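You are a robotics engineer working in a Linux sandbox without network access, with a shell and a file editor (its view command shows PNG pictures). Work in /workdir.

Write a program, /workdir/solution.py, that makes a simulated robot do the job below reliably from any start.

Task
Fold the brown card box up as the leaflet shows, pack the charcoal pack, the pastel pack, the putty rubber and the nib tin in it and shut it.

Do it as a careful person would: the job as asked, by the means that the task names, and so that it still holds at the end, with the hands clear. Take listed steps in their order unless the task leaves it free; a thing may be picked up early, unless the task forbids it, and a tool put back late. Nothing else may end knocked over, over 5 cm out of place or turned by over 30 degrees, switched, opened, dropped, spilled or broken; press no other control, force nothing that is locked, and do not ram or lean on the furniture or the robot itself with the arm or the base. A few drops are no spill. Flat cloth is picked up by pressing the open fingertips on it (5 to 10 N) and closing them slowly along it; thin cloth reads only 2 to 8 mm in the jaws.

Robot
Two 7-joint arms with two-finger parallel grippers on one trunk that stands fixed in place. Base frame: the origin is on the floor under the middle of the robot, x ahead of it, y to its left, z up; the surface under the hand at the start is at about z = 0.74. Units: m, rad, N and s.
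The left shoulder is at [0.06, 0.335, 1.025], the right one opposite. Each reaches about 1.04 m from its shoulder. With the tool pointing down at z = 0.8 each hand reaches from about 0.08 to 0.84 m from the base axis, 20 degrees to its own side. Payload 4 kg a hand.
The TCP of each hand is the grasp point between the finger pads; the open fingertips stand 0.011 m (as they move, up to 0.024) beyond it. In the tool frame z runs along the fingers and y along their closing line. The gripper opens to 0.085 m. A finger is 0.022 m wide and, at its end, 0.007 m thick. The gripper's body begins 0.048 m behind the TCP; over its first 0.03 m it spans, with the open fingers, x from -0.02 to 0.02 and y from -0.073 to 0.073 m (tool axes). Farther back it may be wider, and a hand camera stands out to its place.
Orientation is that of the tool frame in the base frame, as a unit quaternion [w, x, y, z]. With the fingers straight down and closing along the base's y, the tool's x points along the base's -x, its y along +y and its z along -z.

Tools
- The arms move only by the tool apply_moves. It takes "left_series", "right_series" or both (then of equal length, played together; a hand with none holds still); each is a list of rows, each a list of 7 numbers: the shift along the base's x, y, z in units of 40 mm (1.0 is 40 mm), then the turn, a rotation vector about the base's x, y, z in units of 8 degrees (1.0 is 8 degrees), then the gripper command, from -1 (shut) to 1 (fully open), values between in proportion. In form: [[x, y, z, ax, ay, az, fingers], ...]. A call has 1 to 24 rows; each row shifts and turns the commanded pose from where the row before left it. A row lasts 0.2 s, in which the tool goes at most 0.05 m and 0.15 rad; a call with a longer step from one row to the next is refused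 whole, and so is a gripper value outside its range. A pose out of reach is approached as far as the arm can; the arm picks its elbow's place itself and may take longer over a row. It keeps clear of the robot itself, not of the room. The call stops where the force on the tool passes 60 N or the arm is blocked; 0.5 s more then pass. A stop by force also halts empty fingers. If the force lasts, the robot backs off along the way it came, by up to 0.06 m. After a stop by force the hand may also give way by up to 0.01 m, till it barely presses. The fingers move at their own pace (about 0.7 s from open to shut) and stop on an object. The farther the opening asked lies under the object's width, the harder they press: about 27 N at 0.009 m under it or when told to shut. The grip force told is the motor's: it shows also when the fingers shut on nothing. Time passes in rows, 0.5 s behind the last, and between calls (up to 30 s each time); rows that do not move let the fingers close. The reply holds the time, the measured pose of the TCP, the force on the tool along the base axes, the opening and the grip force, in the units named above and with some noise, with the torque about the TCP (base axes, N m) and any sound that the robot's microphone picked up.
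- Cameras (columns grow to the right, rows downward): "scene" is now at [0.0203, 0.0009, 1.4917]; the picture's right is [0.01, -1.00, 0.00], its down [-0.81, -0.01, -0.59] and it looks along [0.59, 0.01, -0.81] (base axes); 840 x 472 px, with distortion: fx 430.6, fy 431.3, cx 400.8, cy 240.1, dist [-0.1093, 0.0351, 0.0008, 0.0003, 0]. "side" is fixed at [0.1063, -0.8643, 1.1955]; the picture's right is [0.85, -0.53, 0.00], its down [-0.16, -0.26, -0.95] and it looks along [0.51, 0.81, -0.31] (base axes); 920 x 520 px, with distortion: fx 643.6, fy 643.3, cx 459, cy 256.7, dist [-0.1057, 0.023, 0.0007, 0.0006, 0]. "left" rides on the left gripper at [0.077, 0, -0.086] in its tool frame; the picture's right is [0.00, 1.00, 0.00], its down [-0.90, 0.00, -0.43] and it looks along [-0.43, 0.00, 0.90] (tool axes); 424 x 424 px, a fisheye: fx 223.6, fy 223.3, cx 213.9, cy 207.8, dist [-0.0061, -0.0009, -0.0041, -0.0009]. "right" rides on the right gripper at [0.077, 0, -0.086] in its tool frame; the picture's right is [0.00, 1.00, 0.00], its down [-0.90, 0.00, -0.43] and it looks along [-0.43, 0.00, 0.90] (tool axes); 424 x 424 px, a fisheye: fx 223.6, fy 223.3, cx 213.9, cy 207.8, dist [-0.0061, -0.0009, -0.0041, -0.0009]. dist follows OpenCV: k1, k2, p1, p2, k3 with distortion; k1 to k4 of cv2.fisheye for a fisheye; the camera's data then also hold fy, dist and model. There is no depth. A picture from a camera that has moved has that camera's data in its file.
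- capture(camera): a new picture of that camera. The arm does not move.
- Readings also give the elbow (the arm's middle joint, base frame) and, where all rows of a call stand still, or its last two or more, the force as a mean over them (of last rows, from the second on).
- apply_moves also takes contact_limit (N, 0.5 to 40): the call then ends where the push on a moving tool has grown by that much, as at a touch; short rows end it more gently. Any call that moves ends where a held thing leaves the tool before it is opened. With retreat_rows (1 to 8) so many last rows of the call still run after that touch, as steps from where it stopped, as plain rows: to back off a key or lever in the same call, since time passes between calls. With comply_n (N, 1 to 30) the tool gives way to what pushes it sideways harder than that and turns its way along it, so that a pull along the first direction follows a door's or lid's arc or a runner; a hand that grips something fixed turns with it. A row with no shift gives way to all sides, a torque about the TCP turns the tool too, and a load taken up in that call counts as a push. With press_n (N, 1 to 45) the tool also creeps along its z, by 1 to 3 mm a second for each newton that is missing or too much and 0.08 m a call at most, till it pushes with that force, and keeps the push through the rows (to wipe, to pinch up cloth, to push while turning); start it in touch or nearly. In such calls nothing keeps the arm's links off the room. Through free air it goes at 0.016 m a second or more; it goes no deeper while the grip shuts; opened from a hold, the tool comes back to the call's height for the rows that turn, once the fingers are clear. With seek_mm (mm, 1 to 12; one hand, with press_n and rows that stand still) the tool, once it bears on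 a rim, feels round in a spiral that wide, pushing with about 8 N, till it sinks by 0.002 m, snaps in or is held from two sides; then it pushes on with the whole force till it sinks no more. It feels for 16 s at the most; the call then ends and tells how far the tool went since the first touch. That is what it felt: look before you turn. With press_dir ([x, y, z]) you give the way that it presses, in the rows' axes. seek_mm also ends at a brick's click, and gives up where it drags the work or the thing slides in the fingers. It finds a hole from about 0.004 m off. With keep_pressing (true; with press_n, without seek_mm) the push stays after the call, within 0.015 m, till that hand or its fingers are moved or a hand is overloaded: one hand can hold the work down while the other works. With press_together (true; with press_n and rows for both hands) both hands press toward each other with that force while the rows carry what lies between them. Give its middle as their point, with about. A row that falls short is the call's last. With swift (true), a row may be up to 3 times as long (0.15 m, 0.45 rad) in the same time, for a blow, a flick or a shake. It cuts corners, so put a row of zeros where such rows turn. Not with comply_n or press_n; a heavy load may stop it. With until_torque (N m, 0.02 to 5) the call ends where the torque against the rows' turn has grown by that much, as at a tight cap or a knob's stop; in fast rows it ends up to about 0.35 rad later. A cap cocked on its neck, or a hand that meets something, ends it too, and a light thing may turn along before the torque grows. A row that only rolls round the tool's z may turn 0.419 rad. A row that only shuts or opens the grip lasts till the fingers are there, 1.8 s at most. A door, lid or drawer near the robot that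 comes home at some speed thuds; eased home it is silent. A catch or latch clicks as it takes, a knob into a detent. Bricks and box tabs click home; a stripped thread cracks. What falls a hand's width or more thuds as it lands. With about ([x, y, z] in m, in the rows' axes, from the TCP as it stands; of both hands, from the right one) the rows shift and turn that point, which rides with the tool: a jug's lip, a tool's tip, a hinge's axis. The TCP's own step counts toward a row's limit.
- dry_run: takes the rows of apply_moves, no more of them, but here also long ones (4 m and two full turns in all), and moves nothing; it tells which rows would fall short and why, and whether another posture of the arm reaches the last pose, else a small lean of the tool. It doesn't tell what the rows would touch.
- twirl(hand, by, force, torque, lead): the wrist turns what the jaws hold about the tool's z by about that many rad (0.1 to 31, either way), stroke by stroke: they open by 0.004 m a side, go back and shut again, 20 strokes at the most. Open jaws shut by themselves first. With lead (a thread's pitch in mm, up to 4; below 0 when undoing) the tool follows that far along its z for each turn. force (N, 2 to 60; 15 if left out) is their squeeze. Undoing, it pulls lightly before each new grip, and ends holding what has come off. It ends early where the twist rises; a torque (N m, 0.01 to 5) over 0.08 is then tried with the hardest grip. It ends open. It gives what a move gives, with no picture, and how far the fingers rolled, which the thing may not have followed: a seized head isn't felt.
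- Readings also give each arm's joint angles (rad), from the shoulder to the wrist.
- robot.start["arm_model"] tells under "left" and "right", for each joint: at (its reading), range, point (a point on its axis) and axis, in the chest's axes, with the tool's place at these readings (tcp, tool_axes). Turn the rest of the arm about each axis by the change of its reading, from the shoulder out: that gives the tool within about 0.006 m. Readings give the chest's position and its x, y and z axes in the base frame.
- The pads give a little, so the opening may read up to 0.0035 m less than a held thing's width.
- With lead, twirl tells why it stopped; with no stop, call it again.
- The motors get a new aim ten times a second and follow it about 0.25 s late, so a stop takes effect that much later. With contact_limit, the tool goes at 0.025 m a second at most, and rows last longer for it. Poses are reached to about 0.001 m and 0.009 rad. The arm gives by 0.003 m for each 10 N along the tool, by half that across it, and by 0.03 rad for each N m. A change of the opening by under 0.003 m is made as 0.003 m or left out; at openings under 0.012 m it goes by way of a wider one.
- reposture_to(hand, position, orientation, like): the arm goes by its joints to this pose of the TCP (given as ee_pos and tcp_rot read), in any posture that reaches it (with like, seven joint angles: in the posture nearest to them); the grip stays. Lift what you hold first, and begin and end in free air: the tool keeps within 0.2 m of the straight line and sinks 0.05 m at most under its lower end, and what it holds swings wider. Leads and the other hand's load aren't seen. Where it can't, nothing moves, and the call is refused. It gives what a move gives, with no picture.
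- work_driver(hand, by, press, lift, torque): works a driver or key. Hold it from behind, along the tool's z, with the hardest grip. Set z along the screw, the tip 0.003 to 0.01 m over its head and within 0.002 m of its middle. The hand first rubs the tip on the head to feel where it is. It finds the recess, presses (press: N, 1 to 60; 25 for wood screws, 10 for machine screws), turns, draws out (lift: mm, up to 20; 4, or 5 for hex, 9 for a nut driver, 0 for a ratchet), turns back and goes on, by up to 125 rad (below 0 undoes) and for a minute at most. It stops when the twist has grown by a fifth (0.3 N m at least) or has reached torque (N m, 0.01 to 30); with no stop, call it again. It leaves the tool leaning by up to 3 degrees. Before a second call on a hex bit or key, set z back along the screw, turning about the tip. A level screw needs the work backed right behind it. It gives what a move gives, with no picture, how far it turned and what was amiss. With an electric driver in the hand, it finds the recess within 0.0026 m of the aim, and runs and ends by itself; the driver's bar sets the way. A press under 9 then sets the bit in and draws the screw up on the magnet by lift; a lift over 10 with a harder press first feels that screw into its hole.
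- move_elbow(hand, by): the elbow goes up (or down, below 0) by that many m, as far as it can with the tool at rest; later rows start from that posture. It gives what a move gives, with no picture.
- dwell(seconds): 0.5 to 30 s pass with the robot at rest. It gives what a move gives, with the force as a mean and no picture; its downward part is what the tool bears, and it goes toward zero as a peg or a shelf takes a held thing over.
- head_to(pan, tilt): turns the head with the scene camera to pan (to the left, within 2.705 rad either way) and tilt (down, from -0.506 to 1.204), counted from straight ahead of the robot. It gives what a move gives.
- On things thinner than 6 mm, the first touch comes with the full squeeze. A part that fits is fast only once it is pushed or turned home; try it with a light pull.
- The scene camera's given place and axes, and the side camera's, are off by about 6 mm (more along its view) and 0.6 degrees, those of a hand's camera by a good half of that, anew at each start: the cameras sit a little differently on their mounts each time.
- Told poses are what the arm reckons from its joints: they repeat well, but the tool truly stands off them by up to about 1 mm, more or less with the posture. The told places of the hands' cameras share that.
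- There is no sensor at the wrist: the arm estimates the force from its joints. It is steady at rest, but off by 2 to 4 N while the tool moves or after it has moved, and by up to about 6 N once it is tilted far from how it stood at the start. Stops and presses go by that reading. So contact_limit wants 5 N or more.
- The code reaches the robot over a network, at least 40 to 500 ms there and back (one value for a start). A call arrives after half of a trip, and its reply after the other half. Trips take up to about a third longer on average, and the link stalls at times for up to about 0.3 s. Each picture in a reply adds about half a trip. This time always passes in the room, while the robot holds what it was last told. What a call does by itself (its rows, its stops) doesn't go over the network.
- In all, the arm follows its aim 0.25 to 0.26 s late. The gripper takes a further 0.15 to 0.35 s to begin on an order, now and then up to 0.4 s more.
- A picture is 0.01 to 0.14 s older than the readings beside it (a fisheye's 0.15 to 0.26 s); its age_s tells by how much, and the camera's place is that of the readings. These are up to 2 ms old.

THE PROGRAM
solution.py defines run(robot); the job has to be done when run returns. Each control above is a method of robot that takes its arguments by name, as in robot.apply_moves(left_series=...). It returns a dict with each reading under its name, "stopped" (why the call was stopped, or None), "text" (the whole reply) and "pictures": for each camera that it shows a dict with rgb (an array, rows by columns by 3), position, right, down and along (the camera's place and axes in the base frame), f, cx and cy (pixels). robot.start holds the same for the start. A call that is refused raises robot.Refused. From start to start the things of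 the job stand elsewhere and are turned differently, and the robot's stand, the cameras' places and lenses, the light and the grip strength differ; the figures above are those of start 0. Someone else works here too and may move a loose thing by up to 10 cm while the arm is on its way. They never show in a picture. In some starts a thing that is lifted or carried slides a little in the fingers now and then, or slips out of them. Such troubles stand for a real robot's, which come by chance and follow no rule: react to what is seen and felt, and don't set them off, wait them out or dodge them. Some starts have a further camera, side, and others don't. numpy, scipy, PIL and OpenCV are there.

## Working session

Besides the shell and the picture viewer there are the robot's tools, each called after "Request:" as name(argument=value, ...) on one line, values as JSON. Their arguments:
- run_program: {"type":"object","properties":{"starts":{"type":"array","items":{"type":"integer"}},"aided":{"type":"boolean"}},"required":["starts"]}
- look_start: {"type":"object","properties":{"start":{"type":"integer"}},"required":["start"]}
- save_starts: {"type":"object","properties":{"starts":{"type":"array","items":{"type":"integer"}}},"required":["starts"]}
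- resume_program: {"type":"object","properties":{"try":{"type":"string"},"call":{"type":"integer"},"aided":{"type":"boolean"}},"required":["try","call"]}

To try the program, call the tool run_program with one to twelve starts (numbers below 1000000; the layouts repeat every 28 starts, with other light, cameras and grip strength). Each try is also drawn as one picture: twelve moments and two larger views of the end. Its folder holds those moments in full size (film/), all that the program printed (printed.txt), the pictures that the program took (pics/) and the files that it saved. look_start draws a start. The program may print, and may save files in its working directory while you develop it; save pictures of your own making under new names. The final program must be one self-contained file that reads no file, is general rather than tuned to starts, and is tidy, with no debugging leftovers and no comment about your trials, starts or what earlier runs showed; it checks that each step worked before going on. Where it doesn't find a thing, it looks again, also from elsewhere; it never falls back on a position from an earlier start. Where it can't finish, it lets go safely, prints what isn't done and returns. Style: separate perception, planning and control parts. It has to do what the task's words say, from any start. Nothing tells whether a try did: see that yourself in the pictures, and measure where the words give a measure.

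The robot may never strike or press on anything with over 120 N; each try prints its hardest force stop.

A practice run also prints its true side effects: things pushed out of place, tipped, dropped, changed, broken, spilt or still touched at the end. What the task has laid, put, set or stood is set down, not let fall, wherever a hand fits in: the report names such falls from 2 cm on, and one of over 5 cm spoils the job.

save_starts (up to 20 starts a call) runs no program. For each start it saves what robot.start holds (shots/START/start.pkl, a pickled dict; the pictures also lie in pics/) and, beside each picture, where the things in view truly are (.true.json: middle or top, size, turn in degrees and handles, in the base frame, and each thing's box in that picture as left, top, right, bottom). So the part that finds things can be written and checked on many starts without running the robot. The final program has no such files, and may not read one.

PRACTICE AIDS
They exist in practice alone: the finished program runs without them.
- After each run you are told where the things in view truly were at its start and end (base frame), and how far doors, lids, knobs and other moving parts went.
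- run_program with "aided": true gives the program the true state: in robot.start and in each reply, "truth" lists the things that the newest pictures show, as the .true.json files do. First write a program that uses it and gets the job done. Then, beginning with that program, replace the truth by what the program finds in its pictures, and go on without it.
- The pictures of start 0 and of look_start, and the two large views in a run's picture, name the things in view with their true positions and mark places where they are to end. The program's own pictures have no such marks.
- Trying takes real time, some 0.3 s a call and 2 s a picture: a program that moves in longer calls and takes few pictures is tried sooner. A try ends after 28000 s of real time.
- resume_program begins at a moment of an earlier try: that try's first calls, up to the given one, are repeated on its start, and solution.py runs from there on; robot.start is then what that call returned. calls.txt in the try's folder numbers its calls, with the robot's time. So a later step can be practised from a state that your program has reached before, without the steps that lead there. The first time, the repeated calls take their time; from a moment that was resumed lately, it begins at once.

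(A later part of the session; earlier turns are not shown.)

```bash
cd /workdir; ls; cmp solution.py old/solution_056.py && echo same; grep -n "lid flap" src/*.py; wc -l solution.py
```

```text
__pycache__
build.py
cam.py
dev.py
exp.py
kin.py
lib.py
mont.py
old
pics
rec.py
runs
shots
show_truth.py
solution.py
src
start0
steps.py
topall.py
same
src/1_model.py:119:        "lid flap": Panel("lid", (0, 266.5), (0, 1), band(81, 266.5, 72, 304)),
src/2_perception.py:352:    "lid": [{"back wall": 48, "lid": 44}, {"back wall": 87, "lid": 92, "lid flap": 87}],
src/3_planning.py:302:LID_CREASES = {"lid flap": 106, "left lid wing": 156, "right lid wing": 156}
src/3_planning.py:308:    if name == "lid flap":
src/5_job.py:129:        for name, least in (("lid flap", 42), ("left lid wing", 87), ("right lid wing", 87)):
src/dev.py:31:    names = ["lid", "lid flap", "back wall"] + ([] if tipped else ["left side", "right side", "front wall"])
1969 solution.py
```

```bash
cd /workdir; cat src/5_job.py
```

```text
# ---------------------------------------------------------------------------
# The job
# ---------------------------------------------------------------------------

ATTEMPTS = 6


class Job:
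    """The leaflet's steps in their order; each is checked, and repeated until it holds."""

    def __init__(self, robot):
        self.arms = Arms(robot)
        self.eyes = Eyes(self.arms)
        self.box = self.site = self.station = None
        self.lies = {}
        self.last_spots = {}
        self.upset = set()
        self.stowed = {}

    def angle(self, hinge):
        return self.box.angles[hinge]

    def look(self, *hinges):
        self.box, self.site = self.eyes.look(self.box, hinges)

    def work(self, routine):
        """Play a routine on the box; each hand checks the box's place before it goes down."""
        for index in range(len(routine)):
            stroke, *later = placed(routine[index:], self.box.place)
            self.arms.play(stroke, later)
            if stroke.fly:
                self.box = self.eyes.glance(next(iter(stroke.ways)), self.box)

    def achieve(self, goal, done, action, *hinges):
        """Act and look until the goal is seen to hold; a box that has strayed is first slid back."""
        for _ in range(ATTEMPTS):
            if done():
                return
            try:
                if self.station and apart(self.box.place, self.station) > 40:
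                    self.slide_to_station()
                else:
                    action()
            except Trouble as trouble:
                print(f"Trying to {goal}: {trouble}.")
            self.arms.let_go()
            self.look(*hinges)
        if not done():
            raise Trouble(f"could not {goal}")

    def slide(self, goal, grips):
        """Take the box with the handiest of the grips, set it upright if it is tipped and slide it to the goal."""
        upright = self.box._replace(tipped=False)
        path = slide_path(self.site, upright, goal)
        grip = min(grips, key=lambda grip: self.arms.kinematics["left"].posture(
            [grip(22, 0).at(place) for place in path])[1])
        self.work((righting(self.angle("back wall")) if self.box.tipped else pinching(grip)) + sliding(grip, path))
        self.box = upright._replace(place=goal)

    def slide_to_station(self):
        self.slide(self.station, grips_for(self.box))

    def make_room(self, routine, usual, turns, *hinges):
        """Bring the box to a station where the routine has room."""
        self.station = best_place(self.site, self.box._replace(tipped=False), routine, usual, turns)
        self.achieve("slide the box", lambda: apart(self.box.place, self.station) < 12 and not self.box.tipped,
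                     self.slide_to_station, *hinges)

    def raise_side(self, side, hand, hold, **options):
        name = f"{side} side"
        self.work(hold + creasing(hand, name, 150, start=self.angle(name), **options))
        self.box = self.box.folded({name: 86, f"{side} back ear": -11, f"{side} front ear": -11})

    def raise_side_at_station(self, side):
        self.raise_side(side, side, side_hold(side, 32), camera=-SIGN[side])

    def raise_sides(self):
        hinges = [f"{side} side" for side in HANDS]

        def lying():
            return [side for side in HANDS if self.angle(f"{side} side") < 75]

        def raise_first():
            *stance, options = best_stance(self.site, self.box)
            self.raise_side(*stance, **options)

        self.achieve("raise a side", lambda: len(lying()) < 2, raise_first, *hinges)
        self.make_room(side_poses(), Place(455, 205, -90), (0, -10, 10, 20), *hinges)
        self.achieve("raise both sides", lambda: not lying(), lambda: self.raise_side_at_station(lying()[0]), *hinges)

    def fold_ears(self):
        def open_ends(side):
            return [end for end, name in ((1, "back"), (-1, "front")) if self.angle(f"{side} {name} ear") < 84]

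        def unfinished():
            return [side for side in HANDS if open_ends(side) or self.angle(f"{side} side") < 80]

        def fold():
            side = unfinished()[0]
            if self.angle(f"{side} side") < 75 and len(open_ends(side)) == 2:
                self.raise_side_at_station(side)
            else:
                self.work(side_hold(side, 15, 40) + ear_folding(side, open_ends(side)))
                self.box = self.box.folded({f"{side} back ear": 94, f"{side} front ear": 94})

        self.achieve("fold the four ears in", lambda: not unfinished(), fold,
                     *(f"{side} {part}" for part in ("side", "back ear", "front ear") for side in HANDS))

    def lock_front(self):
        def fold():
            self.work(front_folding(self.box))
            self.arms.heard = ""
            for depth in (0, 2, 4, 6, 8):
                if self.arms.heard.count("click") < 2 and self.arms.force("left")[2] < 48:
                    self.work(tab_pressing(depth))
            self.work(front_leaving())

        self.make_room(front_folding(self.box), Place(420, 250, -10), (0, 10, 20, -15, -30))
        self.achieve("lock the front wall", lambda: self.angle("front wall") > 82, fold, "front wall", "inner wall")

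    def fold_back_wall(self):
        tipping = back_hold() + tray_tipping()
        creases = [stroke for name in LID_CREASES for stroke in lid_creasing(name)]
        self.make_room(tipping + creases, Place(400, 210, -90), (0, -10, 10, 20))
        self.achieve("fold the back wall", lambda: self.angle("back wall") > 25, lambda: self.work(tipping),
                     "back wall")

    def fold_lid_flaps(self):
        for name, least in (("lid flap", 42), ("left lid wing", 87), ("right lid wing", 87)):
            self.achieve(f"fold the {name} in", lambda: self.angle(name) > least,
                         lambda: self.work(lid_creasing(name, self.angle(name))), name)

    def pick(self, good, first, neighbours):
        """Take up a good, correcting the first grasp by a look from above it; returns the grasp."""
        lie = self.lies[good]
        self.arms.fly("right", [first.pose(HOVERING, WIDE), *first.carried(seat_of(good, self.box))])
        loose = self.eyes.below_hand(set(GOODS.values()) - set(neighbours), self.site, lie.place)
        place = loose.pop(good, None)
        if good not in self.upset:
            if not place or dist(place[:2], lie.place[:2]) > 40:
                self.upset.add(good)
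                raise Trouble("it does not lie as it was seen")
            lie = good.flat_at(place)
        grasp = best_grasp(self.site, self.box, good, lie, {**loose, **neighbours})
        way = grasp._replace(place=first.place).toward(grasp.place, HOVERING, WIDE)
        self.arms.move({"right": way + [grasp.pose(max(lie.top, WALL) + 8, grasp.play)]}, step=25)
        grasp = grasp._replace(foot=self.arms.feel("right", grasp.pose(-12, grasp.play)))
        for stroke in lifting(grasp, lie):
            self.arms.play(stroke)
        self.stowed.pop(good, None)
        return grasp

    def carry(self, grasp, goal):
        self.arms.play(Stroke({"right": grasp.carried(goal)}, step=25, still=2, holds=True))
        return grasp._replace(place=goal)

    def set_down(self, good, grasp, highest=np.inf):
        """Lower the good until it stands, with the fingertips below `highest`, and let go."""
        height = self.arms.feel("right", grasp.pose(-5, SQUEEZE), holding=True)
        if height > highest:
            raise Trouble("something is in its way")
        self.last_spots[good] = grasp.place[:2]
        for stroke in releasing(grasp, height):
            self.arms.play(stroke)

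    def lay_aside(self, good, grasp):
        """Lay the held good flat on a free part of the table."""
        rest = best_rest(self.site, self.box, self.lies[good], grasp)
        self.carry(grasp, rest.place)
        self.set_down(good, self.carry(rest, rest.place))

    def put_in(self, good, grasp):
        """Set the held good on its seat; if that cannot be, it is laid aside."""
        try:
            grasp = self.carry(grasp, seat_of(good, self.box))
            self.box = self.eyes.glance("right", self.box)
            grasp = self.carry(grasp, seat_of(good, self.box))
            self.set_down(good, grasp, grasp.foot + 28)
        except Trouble as trouble:
            if not isinstance(trouble, Slip) and self.arms.holds("right"):
                self.lay_aside(good, grasp)
            raise
        self.stowed[good] = self.box.place.own_place(grasp.place)
        self.upset.discard(good)

    def stow(self, good):
        lie = self.lies[good]
        neighbours = {other: self.box.place.place_on_table(place)
                      for other, place in self.stowed.items() if other != good}
        grasp = best_grasp(self.site, self.box, good, lie, neighbours)
        if lies_clear(good, lie, self.box):
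            # It fell into the box: it is set down anew, but may stay if the fingers find no room.
            self.stowed[good] = self.box.place.own_place(lie.place)
            if grasp.room < 0:
                return
        elif grasp.room < 0 and (way := giving_way(self.box, self.station, lie)):
            self.slide(*way)
            return
        try:
            grasp = self.pick(good, grasp, neighbours)
            (self.put_in if fits_as_it_lies(good, lie, grasp) else self.lay_aside)(good, grasp)
        except Trouble as trouble:
            hand = self.arms.measured("right")
            if isinstance(trouble, Slip) or self.arms.holds("right"):
                self.upset.add(good)
                self.last_spots[good] = hand.pos[:2]
            if self.arms.holds("right"):
                self.arms.feel("right", self.arms.aim["right"].moved(UP * -hand.pos[2]))
            raise

    def packed(self, name):
        good = GOODS[name]
        lie = self.lies[good] = self.eyes.find(good, self.site, self.last_spots.get(good), good in self.upset)
        if lie is None:
            if good in self.stowed:
                return True
            raise Trouble(f"the {name} was not found")
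        self.last_spots[good] = lie.place[:2]
        return good in self.stowed and lies_clear(good, lie, self.box)

    def pack(self):
        routine = packing_poses() + shutting(self.angle("back wall"))
        self.make_room(routine, Place(410, 180, 0), (0, -10, 10), "back wall")
        for name in [*GOODS] * 2:
            self.achieve(f"pack the {name}", lambda: self.packed(name), lambda: self.stow(GOODS[name]),
                         "back wall")

    def shut(self):
        def close():
            self.work(lid_pressing() if self.angle("lid") > 75 else shutting(self.angle("back wall")))

        self.achieve("shut the lid", lambda: self.angle("back wall") + self.angle("lid") > 174, close,
                     "back wall", "lid")

    def survey(self):
        self.box, self.site = self.eyes.survey()

    def steps(self):
        return [("find the blank", self.survey),
                ("raise the sides", self.raise_sides),
                ("fold the ears in", self.fold_ears),
                ("lock the front wall", self.lock_front),
                ("fold the back wall", self.fold_back_wall),
                ("fold the lid's flap and wings", self.fold_lid_flaps),
                ("pack the goods", self.pack),
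                ("shut the lid", self.shut)]


def run(robot):
    job = Job(robot)
    remaining = job.steps()
    try:
        while remaining:
            remaining[0][1]()
            remaining.pop(0)
        print("The box is folded, packed and shut.")
    except Exception as error:
        print(f"Stopped: {error}. Not done: {', '.join(name for name, _ in remaining)}.")
    job.arms.let_go()
```

```bash
cd /workdir; sed -i 's/(("lid flap", 42), /(("lid flap", 20), /' src/5_job.py && python3 build.py lib && python3 /tmp/t2.py 2>&1 | head -3; python3 build.py; diff solution.py old/solution_056.py; cp solution.py old/solution_057.py; rm -rf /tmp/src_057; cp -r src /tmp/src_057; python3 -c "import ast;ast.parse(open('solution.py').read())"; df -h /workdir | tail -1
```

```text
undefined set()
unused ['run'] []
long [] 1970
1839c1839
<         for name, least in (("lid flap", 20), ("left lid wing", 87), ("right lid wing", 87)):
---
>         for name, least in (("lid flap", 42), ("left lid wing", 87), ("right lid wing", 87)):
/dev/vda        252G  9.3G   72G  12% /
```

Request:
run_program(starts=[161,162,163,164,165,166,167,168,169,170,171,241])

```text
start 161: the program ran to its end; ended at 1271 s after 498 calls; force stops 0; side effects: none; picture: runs/057_start161/film.png
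truly, at the start (base frame, m): brown card box middle [0.498, 0.216, 0.741], turned -16.0 degrees; charcoal pack middle [0.629, -0.173, 0.757], turned -97.0 degrees; brown card box inside top [0.499, 0.218, 0.743], turned -16.0 degrees; pastel pack middle [0.56, -0.16, 0.757], turned -100.0 degrees; putty rubber middle [0.492, -0.146, 0.756], turned -102.0 degrees; nib tin middle [0.423, -0.133, 0.757], turned -101.0 degrees; brown card box back wall middle [0.526, 0.313, 0.741], turned to -0.0 degrees (shut 90.0, open 0.0); brown card box right side middle [0.609, 0.185, 0.741], turned to 0.0 degrees (shut 90.0, open 0.0); brown card box right back ear middle [0.636, 0.28, 0.741], turned to 0.0 degrees (shut 90.0, open 0.0); brown card box left side middle [0.388, 0.248, 0.741], turned to 0.0 degrees (shut 90.0, open 0.0); brown card box left back ear middle [0.416, 0.344, 0.741], turned to 0.0 degrees (shut 90.0, open 0.0); brown card box front wall middle [0.471, 0.12, 0.741], turned to -0.0 degrees (shut 90.0, open 0.0); goods board middle [0.523, -0.152, 0.744], turned -101.0 degrees; brown card box lid middle [0.552, 0.404, 0.741], turned to 0.0 degrees (shut 90.0, open 0.0); brown card box wall top middle [0.463, 0.094, 0.741], turned to -0.0 degrees (shut 90.0, open 0.0); brown card box right front ear middle [0.581, 0.086, 0.741], turned to -0.0 degrees (shut 90.0, open 0.0)
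truly, at the end (base frame, m): brown card box middle [0.494, 0.105, 0.741], turned 1.0 degrees; charcoal pack middle [0.489, 0.111, 0.752], turned -88.0 degrees; brown card box inside top [0.494, 0.107, 0.743], turned 1.0 degrees; pastel pack middle [0.444, 0.109, 0.752], turned -89.0 degrees; putty rubber middle [0.542, 0.087, 0.751], turned -89.0 degrees; nib tin middle [0.543, 0.136, 0.752], turned -131.0 degrees; brown card box left back ear middle [0.428, 0.178, 0.765], turned to 89.7 degrees (shut 90.0, open 0.0); brown card box back wall middle [0.494, 0.183, 0.765], turned to 87.5 degrees (shut 90.0, open 0.0); goods board middle [0.523, -0.152, 0.744], turned -101.0 degrees; brown card box right back ear middle [0.559, 0.179, 0.765], turned to 89.8 degrees (shut 90.0, open 0.0); brown card box lid middle [0.494, 0.112, 0.785], turned to 95.1 degrees (shut 90.0, open 0.0); brown card box left lid wing middle [0.409, 0.109, 0.767], turned to 96.0 degrees (shut 90.0, open 0.0); brown card box left side middle [0.403, 0.104, 0.765], turned to 89.7 degrees (shut 90.0, open 0.0); brown card box right lid wing middle [0.58, 0.111, 0.767], turned to 93.2 degrees (shut 90.0, open 0.0); brown card box right side middle [0.586, 0.106, 0.765], turned to 89.7 degrees (shut 90.0, open 0.0); yellow t-shirt middle [0.582, 0.734, 0.775], its own corners (two of the hem, then the upper outer ends) [[0.556, 0.794, 0.741], [0.604, 0.743, 0.741], [0.57, 0.631, 0.742], [0.542, 0.71, 0.741]], the middle of its top edge [0.561, 0.719, 0.817], 17% lying open
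truly, parts that move: brown card box back wall turns from 90 (shut) to 0 (open) degrees: -0 at the start, -0.9 to 90.6 on the way, 87.5 at the end; brown card box right side turns from 90 (shut) to 0 (open) degrees: 0 at the start, 0 to 145.6 on the way, 89.7 at the end; brown card box right back ear turns from 90 (shut) to 0 (open) degrees: 0 at the start, -26.5 to 158.6 on the way, 89.8 at the end; brown card box left side turns from 90 (shut) to 0 (open) degrees: 0 at the start, 0 to 141.7 on the way, 89.7 at the end; brown card box left back ear turns from 90 (shut) to 0 (open) degrees: 0 at the start, -15 to 160.8 on the way, 89.7 at the end; brown card box front wall turns from 90 (shut) to 0 (open) degrees: -0 at the start, -0 to 90.8 on the way, 89.5 at the end; brown card box lid turns from 90 (shut) to 0 (open) degrees: 0 at the start, -0.9 to 95.1 on the way, 95.1 at the end; brown card box wall top turns from 90 (shut) to 0 (open) degrees: -0 at the start, -0 to 82.2 on the way, 78.3 at the end
The box is folded, packed and shut.

start 162: the program ran to its end; ended at 1349 s after 501 calls; force stops 0; side effects: none; picture: runs/057_start162/film.png
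truly, at the start (base frame, m): brown card box middle [0.519, 0.054, 0.741], turned -11.0 degrees; charcoal pack middle [0.543, -0.231, 0.757], turned -85.0 degrees; brown card box inside top [0.519, 0.055, 0.743], turned -11.0 degrees; pastel pack middle [0.473, -0.233, 0.757], turned -88.0 degrees; putty rubber middle [0.403, -0.234, 0.756], turned -90.0 degrees; nib tin middle [0.333, -0.235, 0.757], turned -89.0 degrees; brown card box left side middle [0.405, 0.075, 0.741], turned to 0.0 degrees (shut 90.0, open 0.0); brown card box left back ear middle [0.424, 0.173, 0.741], turned to 0.0 degrees (shut 90.0, open 0.0); brown card box back wall middle [0.537, 0.152, 0.741], turned to -0.0 degrees (shut 90.0, open 0.0); brown card box left front ear middle [0.387, -0.026, 0.741], turned to -0.0 degrees (shut 90.0, open 0.0); brown card box left lid wing middle [0.452, 0.268, 0.741], turned to 0.0 degrees (shut 90.0, open 0.0); brown card box front wall middle [0.5, -0.045, 0.741], turned to -0.0 degrees (shut 90.0, open 0.0); brown card box lid middle [0.555, 0.245, 0.741], turned to 0.0 degrees (shut 90.0, open 0.0); goods board middle [0.435, -0.233, 0.744], turned -89.0 degrees; brown card box wall top middle [0.495, -0.071, 0.741], turned to -0.0 degrees (shut 90.0, open 0.0); brown card box right side middle [0.632, 0.032, 0.741], turned to 0.0 degrees (shut 90.0, open 0.0)
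truly, at the end (base frame, m): brown card box middle [0.483, 0.088, 0.741], turned 0.0 degrees; charcoal pack middle [0.479, 0.101, 0.752], turned -89.0 degrees; brown card box inside top [0.483, 0.09, 0.743], turned 0.0 degrees; pastel pack middle [0.432, 0.091, 0.752], turned -90.0 degrees; putty rubber middle [0.533, 0.066, 0.751], turned -90.0 degrees; nib tin middle [0.532, 0.118, 0.752], turned -119.0 degrees; goods board middle [0.435, -0.233, 0.744], turned -89.0 degrees; yellow t-shirt middle [0.532, 0.584, 0.775], its own corners (two of the hem, then the upper outer ends) [[0.506, 0.644, 0.741], [0.554, 0.593, 0.741], [0.52, 0.481, 0.742], [0.492, 0.56, 0.741]], the middle of its top edge [0.511, 0.568, 0.817], 17% lying open; brown card box left back ear middle [0.418, 0.161, 0.765], turned to 89.5 degrees (shut 90.0, open 0.0); brown card box back wall middle [0.483, 0.166, 0.765], turned to 87.5 degrees (shut 90.0, open 0.0); brown card box right back ear middle [0.548, 0.161, 0.765], turned to 89.6 degrees (shut 90.0, open 0.0); brown card box lid middle [0.483, 0.095, 0.785], turned to 95.1 degrees (shut 90.0, open 0.0); brown card box left lid wing middle [0.397, 0.093, 0.767], turned to 94.3 degrees (shut 90.0, open 0.0); brown card box left side middle [0.391, 0.088, 0.765], turned to 89.7 degrees (shut 90.0, open 0.0); brown card box wall top middle [0.483, 0.014, 0.789], turned to 83.2 degrees (shut 90.0, open 0.0); brown card box left front ear middle [0.421, 0.014, 0.765], turned to 89.6 degrees (shut 90.0, open 0.0)
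truly, parts that move: brown card box left side turns from 90 (shut) to 0 (open) degrees: 0 at the start, 0 to 144.9 on the way, 89.7 at the end; brown card box left back ear turns from 90 (shut) to 0 (open) degrees: 0 at the start, -24.4 to 157.8 on the way, 89.5 at the end; brown card box back wall turns from 90 (shut) to 0 (open) degrees: -0 at the start, -1.4 to 90.6 on the way, 87.5 at the end; brown card box left front ear turns from 90 (shut) to 0 (open) degrees: -0 at the start, -24.4 to 158.6 on the way, 89.6 at the end; brown card box left lid wing turns from 90 (shut) to 0 (open) degrees: 0 at the start, 0 to 160.1 on the way, 94.3 at the end; brown card box front wall turns from 90 (shut) to 0 (open) degrees: -0 at the start, -0 to 90.7 on the way, 89.4 at the end; brown card box lid turns from 90 (shut) to 0 (open) degrees: 0 at the start, -1.5 to 95.2 on the way, 95.1 at the end; brown card box wall top turns from 90 (shut) to 0 (open) degrees: -0 at the start, -0 to 86.9 on the way, 83.2 at the end
The box is folded, packed and shut.

start 163: the program ran to its end; ended at 1330 s after 495 calls; force stops 0; side effects: none; picture: runs/057_start163/film.png
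truly, at the start (base frame, m): brown card box middle [0.443, 0.19, 0.741], turned -94.0 degrees; charcoal pack middle [0.395, -0.236, 0.757], turned 142.0 degrees; brown card box inside top [0.445, 0.19, 0.743], turned -94.0 degrees; pastel pack middle [0.441, -0.184, 0.757], turned 140.0 degrees; putty rubber middle [0.487, -0.131, 0.756], turned 138.0 degrees; nib tin middle [0.533, -0.078, 0.757], turned 139.0 degrees; brown card box left side middle [0.451, 0.305, 0.741], turned to 0.0 degrees (shut 90.0, open 0.0); brown card box left back ear middle [0.55, 0.298, 0.741], turned to 0.0 degrees (shut 90.0, open 0.0); brown card box back wall middle [0.543, 0.184, 0.741], turned to -0.0 degrees (shut 90.0, open 0.0); goods board middle [0.466, -0.155, 0.744], turned 139.0 degrees; brown card box front wall middle [0.343, 0.196, 0.741], turned to -0.0 degrees (shut 90.0, open 0.0); brown card box left front ear middle [0.348, 0.311, 0.741], turned to -0.0 degrees (shut 90.0, open 0.0); brown card box left lid wing middle [0.648, 0.282, 0.741], turned to 0.0 degrees (shut 90.0, open 0.0); brown card box lid middle [0.638, 0.178, 0.741], turned to 0.0 degrees (shut 90.0, open 0.0); brown card box wall top middle [0.316, 0.198, 0.741], turned to -0.0 degrees (shut 90.0, open 0.0); brown card box right side middle [0.436, 0.075, 0.741], turned to 0.0 degrees (shut 90.0, open 0.0)
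truly, at the end (base frame, m): brown card box middle [0.454, 0.138, 0.741], turned 0.0 degrees; charcoal pack middle [0.45, 0.143, 0.752], turned 91.0 degrees; brown card box inside top [0.454, 0.139, 0.743], turned 0.0 degrees; pastel pack middle [0.404, 0.143, 0.752], turned 90.0 degrees; putty rubber middle [0.502, 0.117, 0.751], turned 92.0 degrees; nib tin middle [0.505, 0.169, 0.752], turned 109.0 degrees; brown card box left back ear middle [0.389, 0.211, 0.765], turned to 89.6 degrees (shut 90.0, open 0.0); brown card box back wall middle [0.454, 0.215, 0.765], turned to 87.5 degrees (shut 90.0, open 0.0); goods board middle [0.466, -0.155, 0.744], turned 139.0 degrees; brown card box right back ear middle [0.52, 0.211, 0.765], turned to 89.7 degrees (shut 90.0, open 0.0); brown card box lid middle [0.454, 0.145, 0.785], turned to 95.1 degrees (shut 90.0, open 0.0); brown card box left lid wing middle [0.369, 0.143, 0.767], turned to 96.1 degrees (shut 90.0, open 0.0); brown card box left side middle [0.363, 0.138, 0.765], turned to 89.7 degrees (shut 90.0, open 0.0); brown card box right lid wing middle [0.54, 0.142, 0.767], turned to 93.5 degrees (shut 90.0, open 0.0); brown card box right side middle [0.546, 0.137, 0.765], turned to 89.7 degrees (shut 90.0, open 0.0); brown card box wall top middle [0.454, 0.064, 0.789], turned to 78.7 degrees (shut 90.0, open 0.0)
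truly, parts that move: brown card box left side turns from 90 (shut) to 0 (open) degrees: 0 at the start, 0 to 146.5 on the way, 89.7 at the end; brown card box left back ear turns from 90 (shut) to 0 (open) degrees: 0 at the start, -27.9 to 157.5 on the way, 89.6 at the end; brown card box back wall turns from 90 (shut) to 0 (open) degrees: -0 at the start, -1 to 90.9 on the way, 87.5 at the end; brown card box front wall turns from 90 (shut) to 0 (open) degrees: -0 at the start, -0 to 90.7 on the way, 89.5 at the end; brown card box left front ear turns from 90 (shut) to 0 (open) degrees: -0 at the start, -27.9 to 159.1 on the way, 89.6 at the end; brown card box left lid wing turns from 90 (shut) to 0 (open) degrees: 0 at the start, 0 to 163.2 on the way, 96.1 at the end; brown card box lid turns from 90 (shut) to 0 (open) degrees: 0 at the start, -0.9 to 95.1 on the way, 95.1 at the end; brown card box wall top turns from 90 (shut) to 0 (open) degrees: -0 at the start, -0 to 82.8 on the way, 78.7 at the end
The box is folded, packed and shut.

start 164: the program ran to its end; ended at 1279 s after 498 calls; force stops 0; side effects: none; picture: runs/057_start164/film.png
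truly, at the start (base frame, m): brown card box middle [0.521, 0.224, 0.741], turned -101.0 degrees; charcoal pack middle [0.425, -0.206, 0.757], turned 159.0 degrees; brown card box inside top [0.522, 0.223, 0.743], turned -101.0 degrees; pastel pack middle [0.455, -0.143, 0.757], turned 156.0 degrees; putty rubber middle [0.484, -0.08, 0.756], turned 154.0 degrees; nib tin middle [0.514, -0.016, 0.757], turned 155.0 degrees; brown card box right side middle [0.498, 0.111, 0.741], turned to 0.0 degrees (shut 90.0, open 0.0); brown card box front wall middle [0.422, 0.243, 0.741], turned to -0.0 degrees (shut 90.0, open 0.0); brown card box back wall middle [0.619, 0.204, 0.741], turned to -0.0 degrees (shut 90.0, open 0.0); brown card box wall top middle [0.396, 0.248, 0.741], turned to -0.0 degrees (shut 90.0, open 0.0); goods board middle [0.471, -0.109, 0.744], turned 155.0 degrees; brown card box right front ear middle [0.398, 0.131, 0.741], turned to -0.0 degrees (shut 90.0, open 0.0); brown card box right back ear middle [0.596, 0.092, 0.741], turned to 0.0 degrees (shut 90.0, open 0.0); brown card box left side middle [0.543, 0.337, 0.741], turned to 0.0 degrees (shut 90.0, open 0.0); brown card box inner wall middle [0.37, 0.253, 0.741], turned to 0.0 degrees (shut 90.0, open 0.0); brown card box left front ear middle [0.442, 0.356, 0.741], turned to -0.0 degrees (shut 90.0, open 0.0)
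truly, at the end (base frame, m): brown card box middle [0.473, 0.149, 0.741], turned 0.0 degrees; charcoal pack middle [0.468, 0.152, 0.752], turned 91.0 degrees; brown card box inside top [0.473, 0.15, 0.743], turned 0.0 degrees; pastel pack middle [0.424, 0.15, 0.752], turned 90.0 degrees; putty rubber middle [0.522, 0.127, 0.751], turned 89.0 degrees; nib tin middle [0.523, 0.18, 0.752], turned 117.0 degrees; brown card box left back ear middle [0.409, 0.223, 0.765], turned to 89.4 degrees (shut 90.0, open 0.0); brown card box back wall middle [0.474, 0.226, 0.765], turned to 87.5 degrees (shut 90.0, open 0.0); brown card box right back ear middle [0.539, 0.222, 0.765], turned to 89.5 degrees (shut 90.0, open 0.0); brown card box lid middle [0.474, 0.156, 0.785], turned to 95.1 degrees (shut 90.0, open 0.0); brown card box left lid wing middle [0.388, 0.154, 0.767], turned to 94.4 degrees (shut 90.0, open 0.0); brown card box left side middle [0.382, 0.15, 0.765], turned to 89.7 degrees (shut 90.0, open 0.0); goods board middle [0.485, -0.117, 0.744], turned 149.0 degrees; brown card box right lid wing middle [0.558, 0.153, 0.767], turned to 98.1 degrees (shut 90.0, open 0.0); brown card box right side middle [0.565, 0.148, 0.765], turned to 89.7 degrees (shut 90.0, open 0.0); brown card box wall top middle [0.473, 0.075, 0.789], turned to 84.7 degrees (shut 90.0, open 0.0)
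truly, parts that move: brown card box right side turns from 90 (shut) to 0 (open) degrees: 0 at the start, 0 to 145.5 on the way, 89.7 at the end; brown card box front wall turns from 90 (shut) to 0 (open) degrees: -0 at the start, -0 to 90.7 on the way, 89.4 at the end; brown card box back wall turns from 90 (shut) to 0 (open) degrees: -0 at the start, -1 to 90.9 on the way, 87.5 at the end; brown card box wall top turns from 90 (shut) to 0 (open) degrees: -0 at the start, -0 to 90.6 on the way, 84.7 at the end; brown card box right front ear turns from 90 (shut) to 0 (open) degrees: -0 at the start, -26.2 to 158.7 on the way, 89.6 at the end; brown card box right back ear turns from 90 (shut) to 0 (open) degrees: 0 at the start, -26.2 to 157.9 on the way, 89.5 at the end; brown card box left side turns from 90 (shut) to 0 (open) degrees: 0 at the start, 0 to 145.2 on the way, 89.7 at the end; brown card box inner wall turns from 90 (shut) to 0 (open) degrees: 0 at the start, 0 to 126 on the way, 94.6 at the end
The box is folded, packed and shut.

start 165: the program ran to its end; ended at 1474 s after 494 calls; force stops 0; side effects: none; picture: runs/057_start165/film.png
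truly, at the start (base frame, m): brown card box middle [0.449, 0.175, 0.741], turned -67.0 degrees; charcoal pack middle [0.534, -0.184, 0.757], turned -108.0 degrees; brown card box inside top [0.45, 0.175, 0.743], turned -67.0 degrees; pastel pack middle [0.469, -0.158, 0.757], turned -111.0 degrees; putty rubber middle [0.404, -0.132, 0.756], turned -113.0 degrees; nib tin middle [0.339, -0.106, 0.757], turned -112.0 degrees; brown card box back wall middle [0.541, 0.214, 0.741], turned to -0.0 degrees (shut 90.0, open 0.0); brown card box right back ear middle [0.586, 0.109, 0.741], turned to 0.0 degrees (shut 90.0, open 0.0); brown card box right side middle [0.494, 0.069, 0.741], turned to 0.0 degrees (shut 90.0, open 0.0); brown card box lid middle [0.628, 0.252, 0.741], turned to 0.0 degrees (shut 90.0, open 0.0); brown card box left back ear middle [0.495, 0.32, 0.741], turned to 0.0 degrees (shut 90.0, open 0.0); brown card box left side middle [0.403, 0.28, 0.741], turned to 0.0 degrees (shut 90.0, open 0.0); brown card box right lid wing middle [0.672, 0.157, 0.741], turned to 0.0 degrees (shut 90.0, open 0.0); brown card box front wall middle [0.357, 0.135, 0.741], turned to -0.0 degrees (shut 90.0, open 0.0); goods board middle [0.434, -0.144, 0.744], turned -112.0 degrees; brown card box left lid wing middle [0.589, 0.35, 0.741], turned to 0.0 degrees (shut 90.0, open 0.0)
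truly, at the end (base frame, m): brown card box middle [0.475, 0.117, 0.741], turned -1.0 degrees; charcoal pack middle [0.469, 0.12, 0.752], turned -90.0 degrees; brown card box inside top [0.476, 0.118, 0.743], turned -1.0 degrees; pastel pack middle [0.426, 0.121, 0.752], turned -91.0 degrees; putty rubber middle [0.522, 0.093, 0.751], turned -91.0 degrees; nib tin middle [0.525, 0.144, 0.752], turned -142.0 degrees; brown card box left back ear middle [0.411, 0.191, 0.765], turned to 89.4 degrees (shut 90.0, open 0.0); goods board middle [0.435, -0.143, 0.744], turned -112.0 degrees; brown card box back wall middle [0.476, 0.194, 0.765], turned to 87.5 degrees (shut 90.0, open 0.0); brown card box right back ear middle [0.542, 0.189, 0.765], turned to 89.6 degrees (shut 90.0, open 0.0); brown card box lid middle [0.476, 0.124, 0.785], turned to 95.1 degrees (shut 90.0, open 0.0); brown card box left lid wing middle [0.391, 0.123, 0.767], turned to 97.3 degrees (shut 90.0, open 0.0); brown card box left side middle [0.384, 0.118, 0.765], turned to 89.7 degrees (shut 90.0, open 0.0); yellow t-shirt middle [0.532, 0.684, 0.775], its own corners (two of the hem, then the upper outer ends) [[0.506, 0.744, 0.741], [0.554, 0.693, 0.741], [0.52, 0.581, 0.742], [0.492, 0.66, 0.741]], the middle of its top edge [0.511, 0.668, 0.817], 17% lying open; brown card box right lid wing middle [0.561, 0.121, 0.767], turned to 94.5 degrees (shut 90.0, open 0.0); brown card box right side middle [0.567, 0.116, 0.765], turned to 89.7 degrees (shut 90.0, open 0.0)
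truly, parts that move: brown card box back wall turns from 90 (shut) to 0 (open) degrees: -0 at the start, -1.1 to 90.7 on the way, 87.5 at the end; brown card box right back ear turns from 90 (shut) to 0 (open) degrees: 0 at the start, -25.3 to 157.9 on the way, 89.6 at the end; brown card box right side turns from 90 (shut) to 0 (open) degrees: 0 at the start, 0 to 145.2 on the way, 89.7 at the end; brown card box lid turns from 90 (shut) to 0 (open) degrees: 0 at the start, -0.7 to 95.2 on the way, 95.1 at the end; brown card box left back ear turns from 90 (shut) to 0 (open) degrees: 0 at the start, -43.6 to 160 on the way, 89.4 at the end; brown card box left side turns from 90 (shut) to 0 (open) degrees: 0 at the start, 0 to 150.5 on the way, 89.7 at the end; brown card box right lid wing turns from 90 (shut) to 0 (open) degrees: 0 at the start, 0 to 159.6 on the way, 94.5 at the end; brown card box front wall turns from 90 (shut) to 0 (open) degrees: -0 at the start, -0 to 90.7 on the way, 89.4 at the end
The box is folded, packed and shut.

start 166: the program ran to its end; ended at 365 s after 132 calls; force stops 0; side effects: none; picture: runs/057_start166/film.png
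truly, at the start (base frame, m): brown card box middle [0.541, 0.206, 0.741], turned -62.0 degrees; charcoal pack middle [0.406, -0.234, 0.757], turned -171.0 degrees; brown card box inside top [0.542, 0.206, 0.743], turned -62.0 degrees; pastel pack middle [0.4, -0.164, 0.757], turned -174.0 degrees; putty rubber middle [0.393, -0.094, 0.756], turned -176.0 degrees; nib tin middle [0.387, -0.025, 0.757], turned -175.0 degrees; brown card box left side middle [0.488, 0.308, 0.741], turned to 0.0 degrees (shut 90.0, open 0.0); brown card box left front ear middle [0.397, 0.26, 0.741], turned to -0.0 degrees (shut 90.0, open 0.0); brown card box front wall middle [0.452, 0.159, 0.741], turned to -0.0 degrees (shut 90.0, open 0.0); goods board middle [0.396, -0.126, 0.744], turned -175.0 degrees; brown card box wall top middle [0.428, 0.147, 0.741], turned to -0.0 degrees (shut 90.0, open 0.0); brown card box left back ear middle [0.576, 0.354, 0.741], turned to 0.0 degrees (shut 90.0, open 0.0); brown card box inner wall middle [0.405, 0.135, 0.741], turned to 0.0 degrees (shut 90.0, open 0.0); brown card box back wall middle [0.63, 0.252, 0.741], turned to -0.0 degrees (shut 90.0, open 0.0); brown card box right side middle [0.594, 0.104, 0.741], turned to 0.0 degrees (shut 90.0, open 0.0); brown card box right front ear middle [0.503, 0.056, 0.741], turned to -0.0 degrees (shut 90.0, open 0.0)
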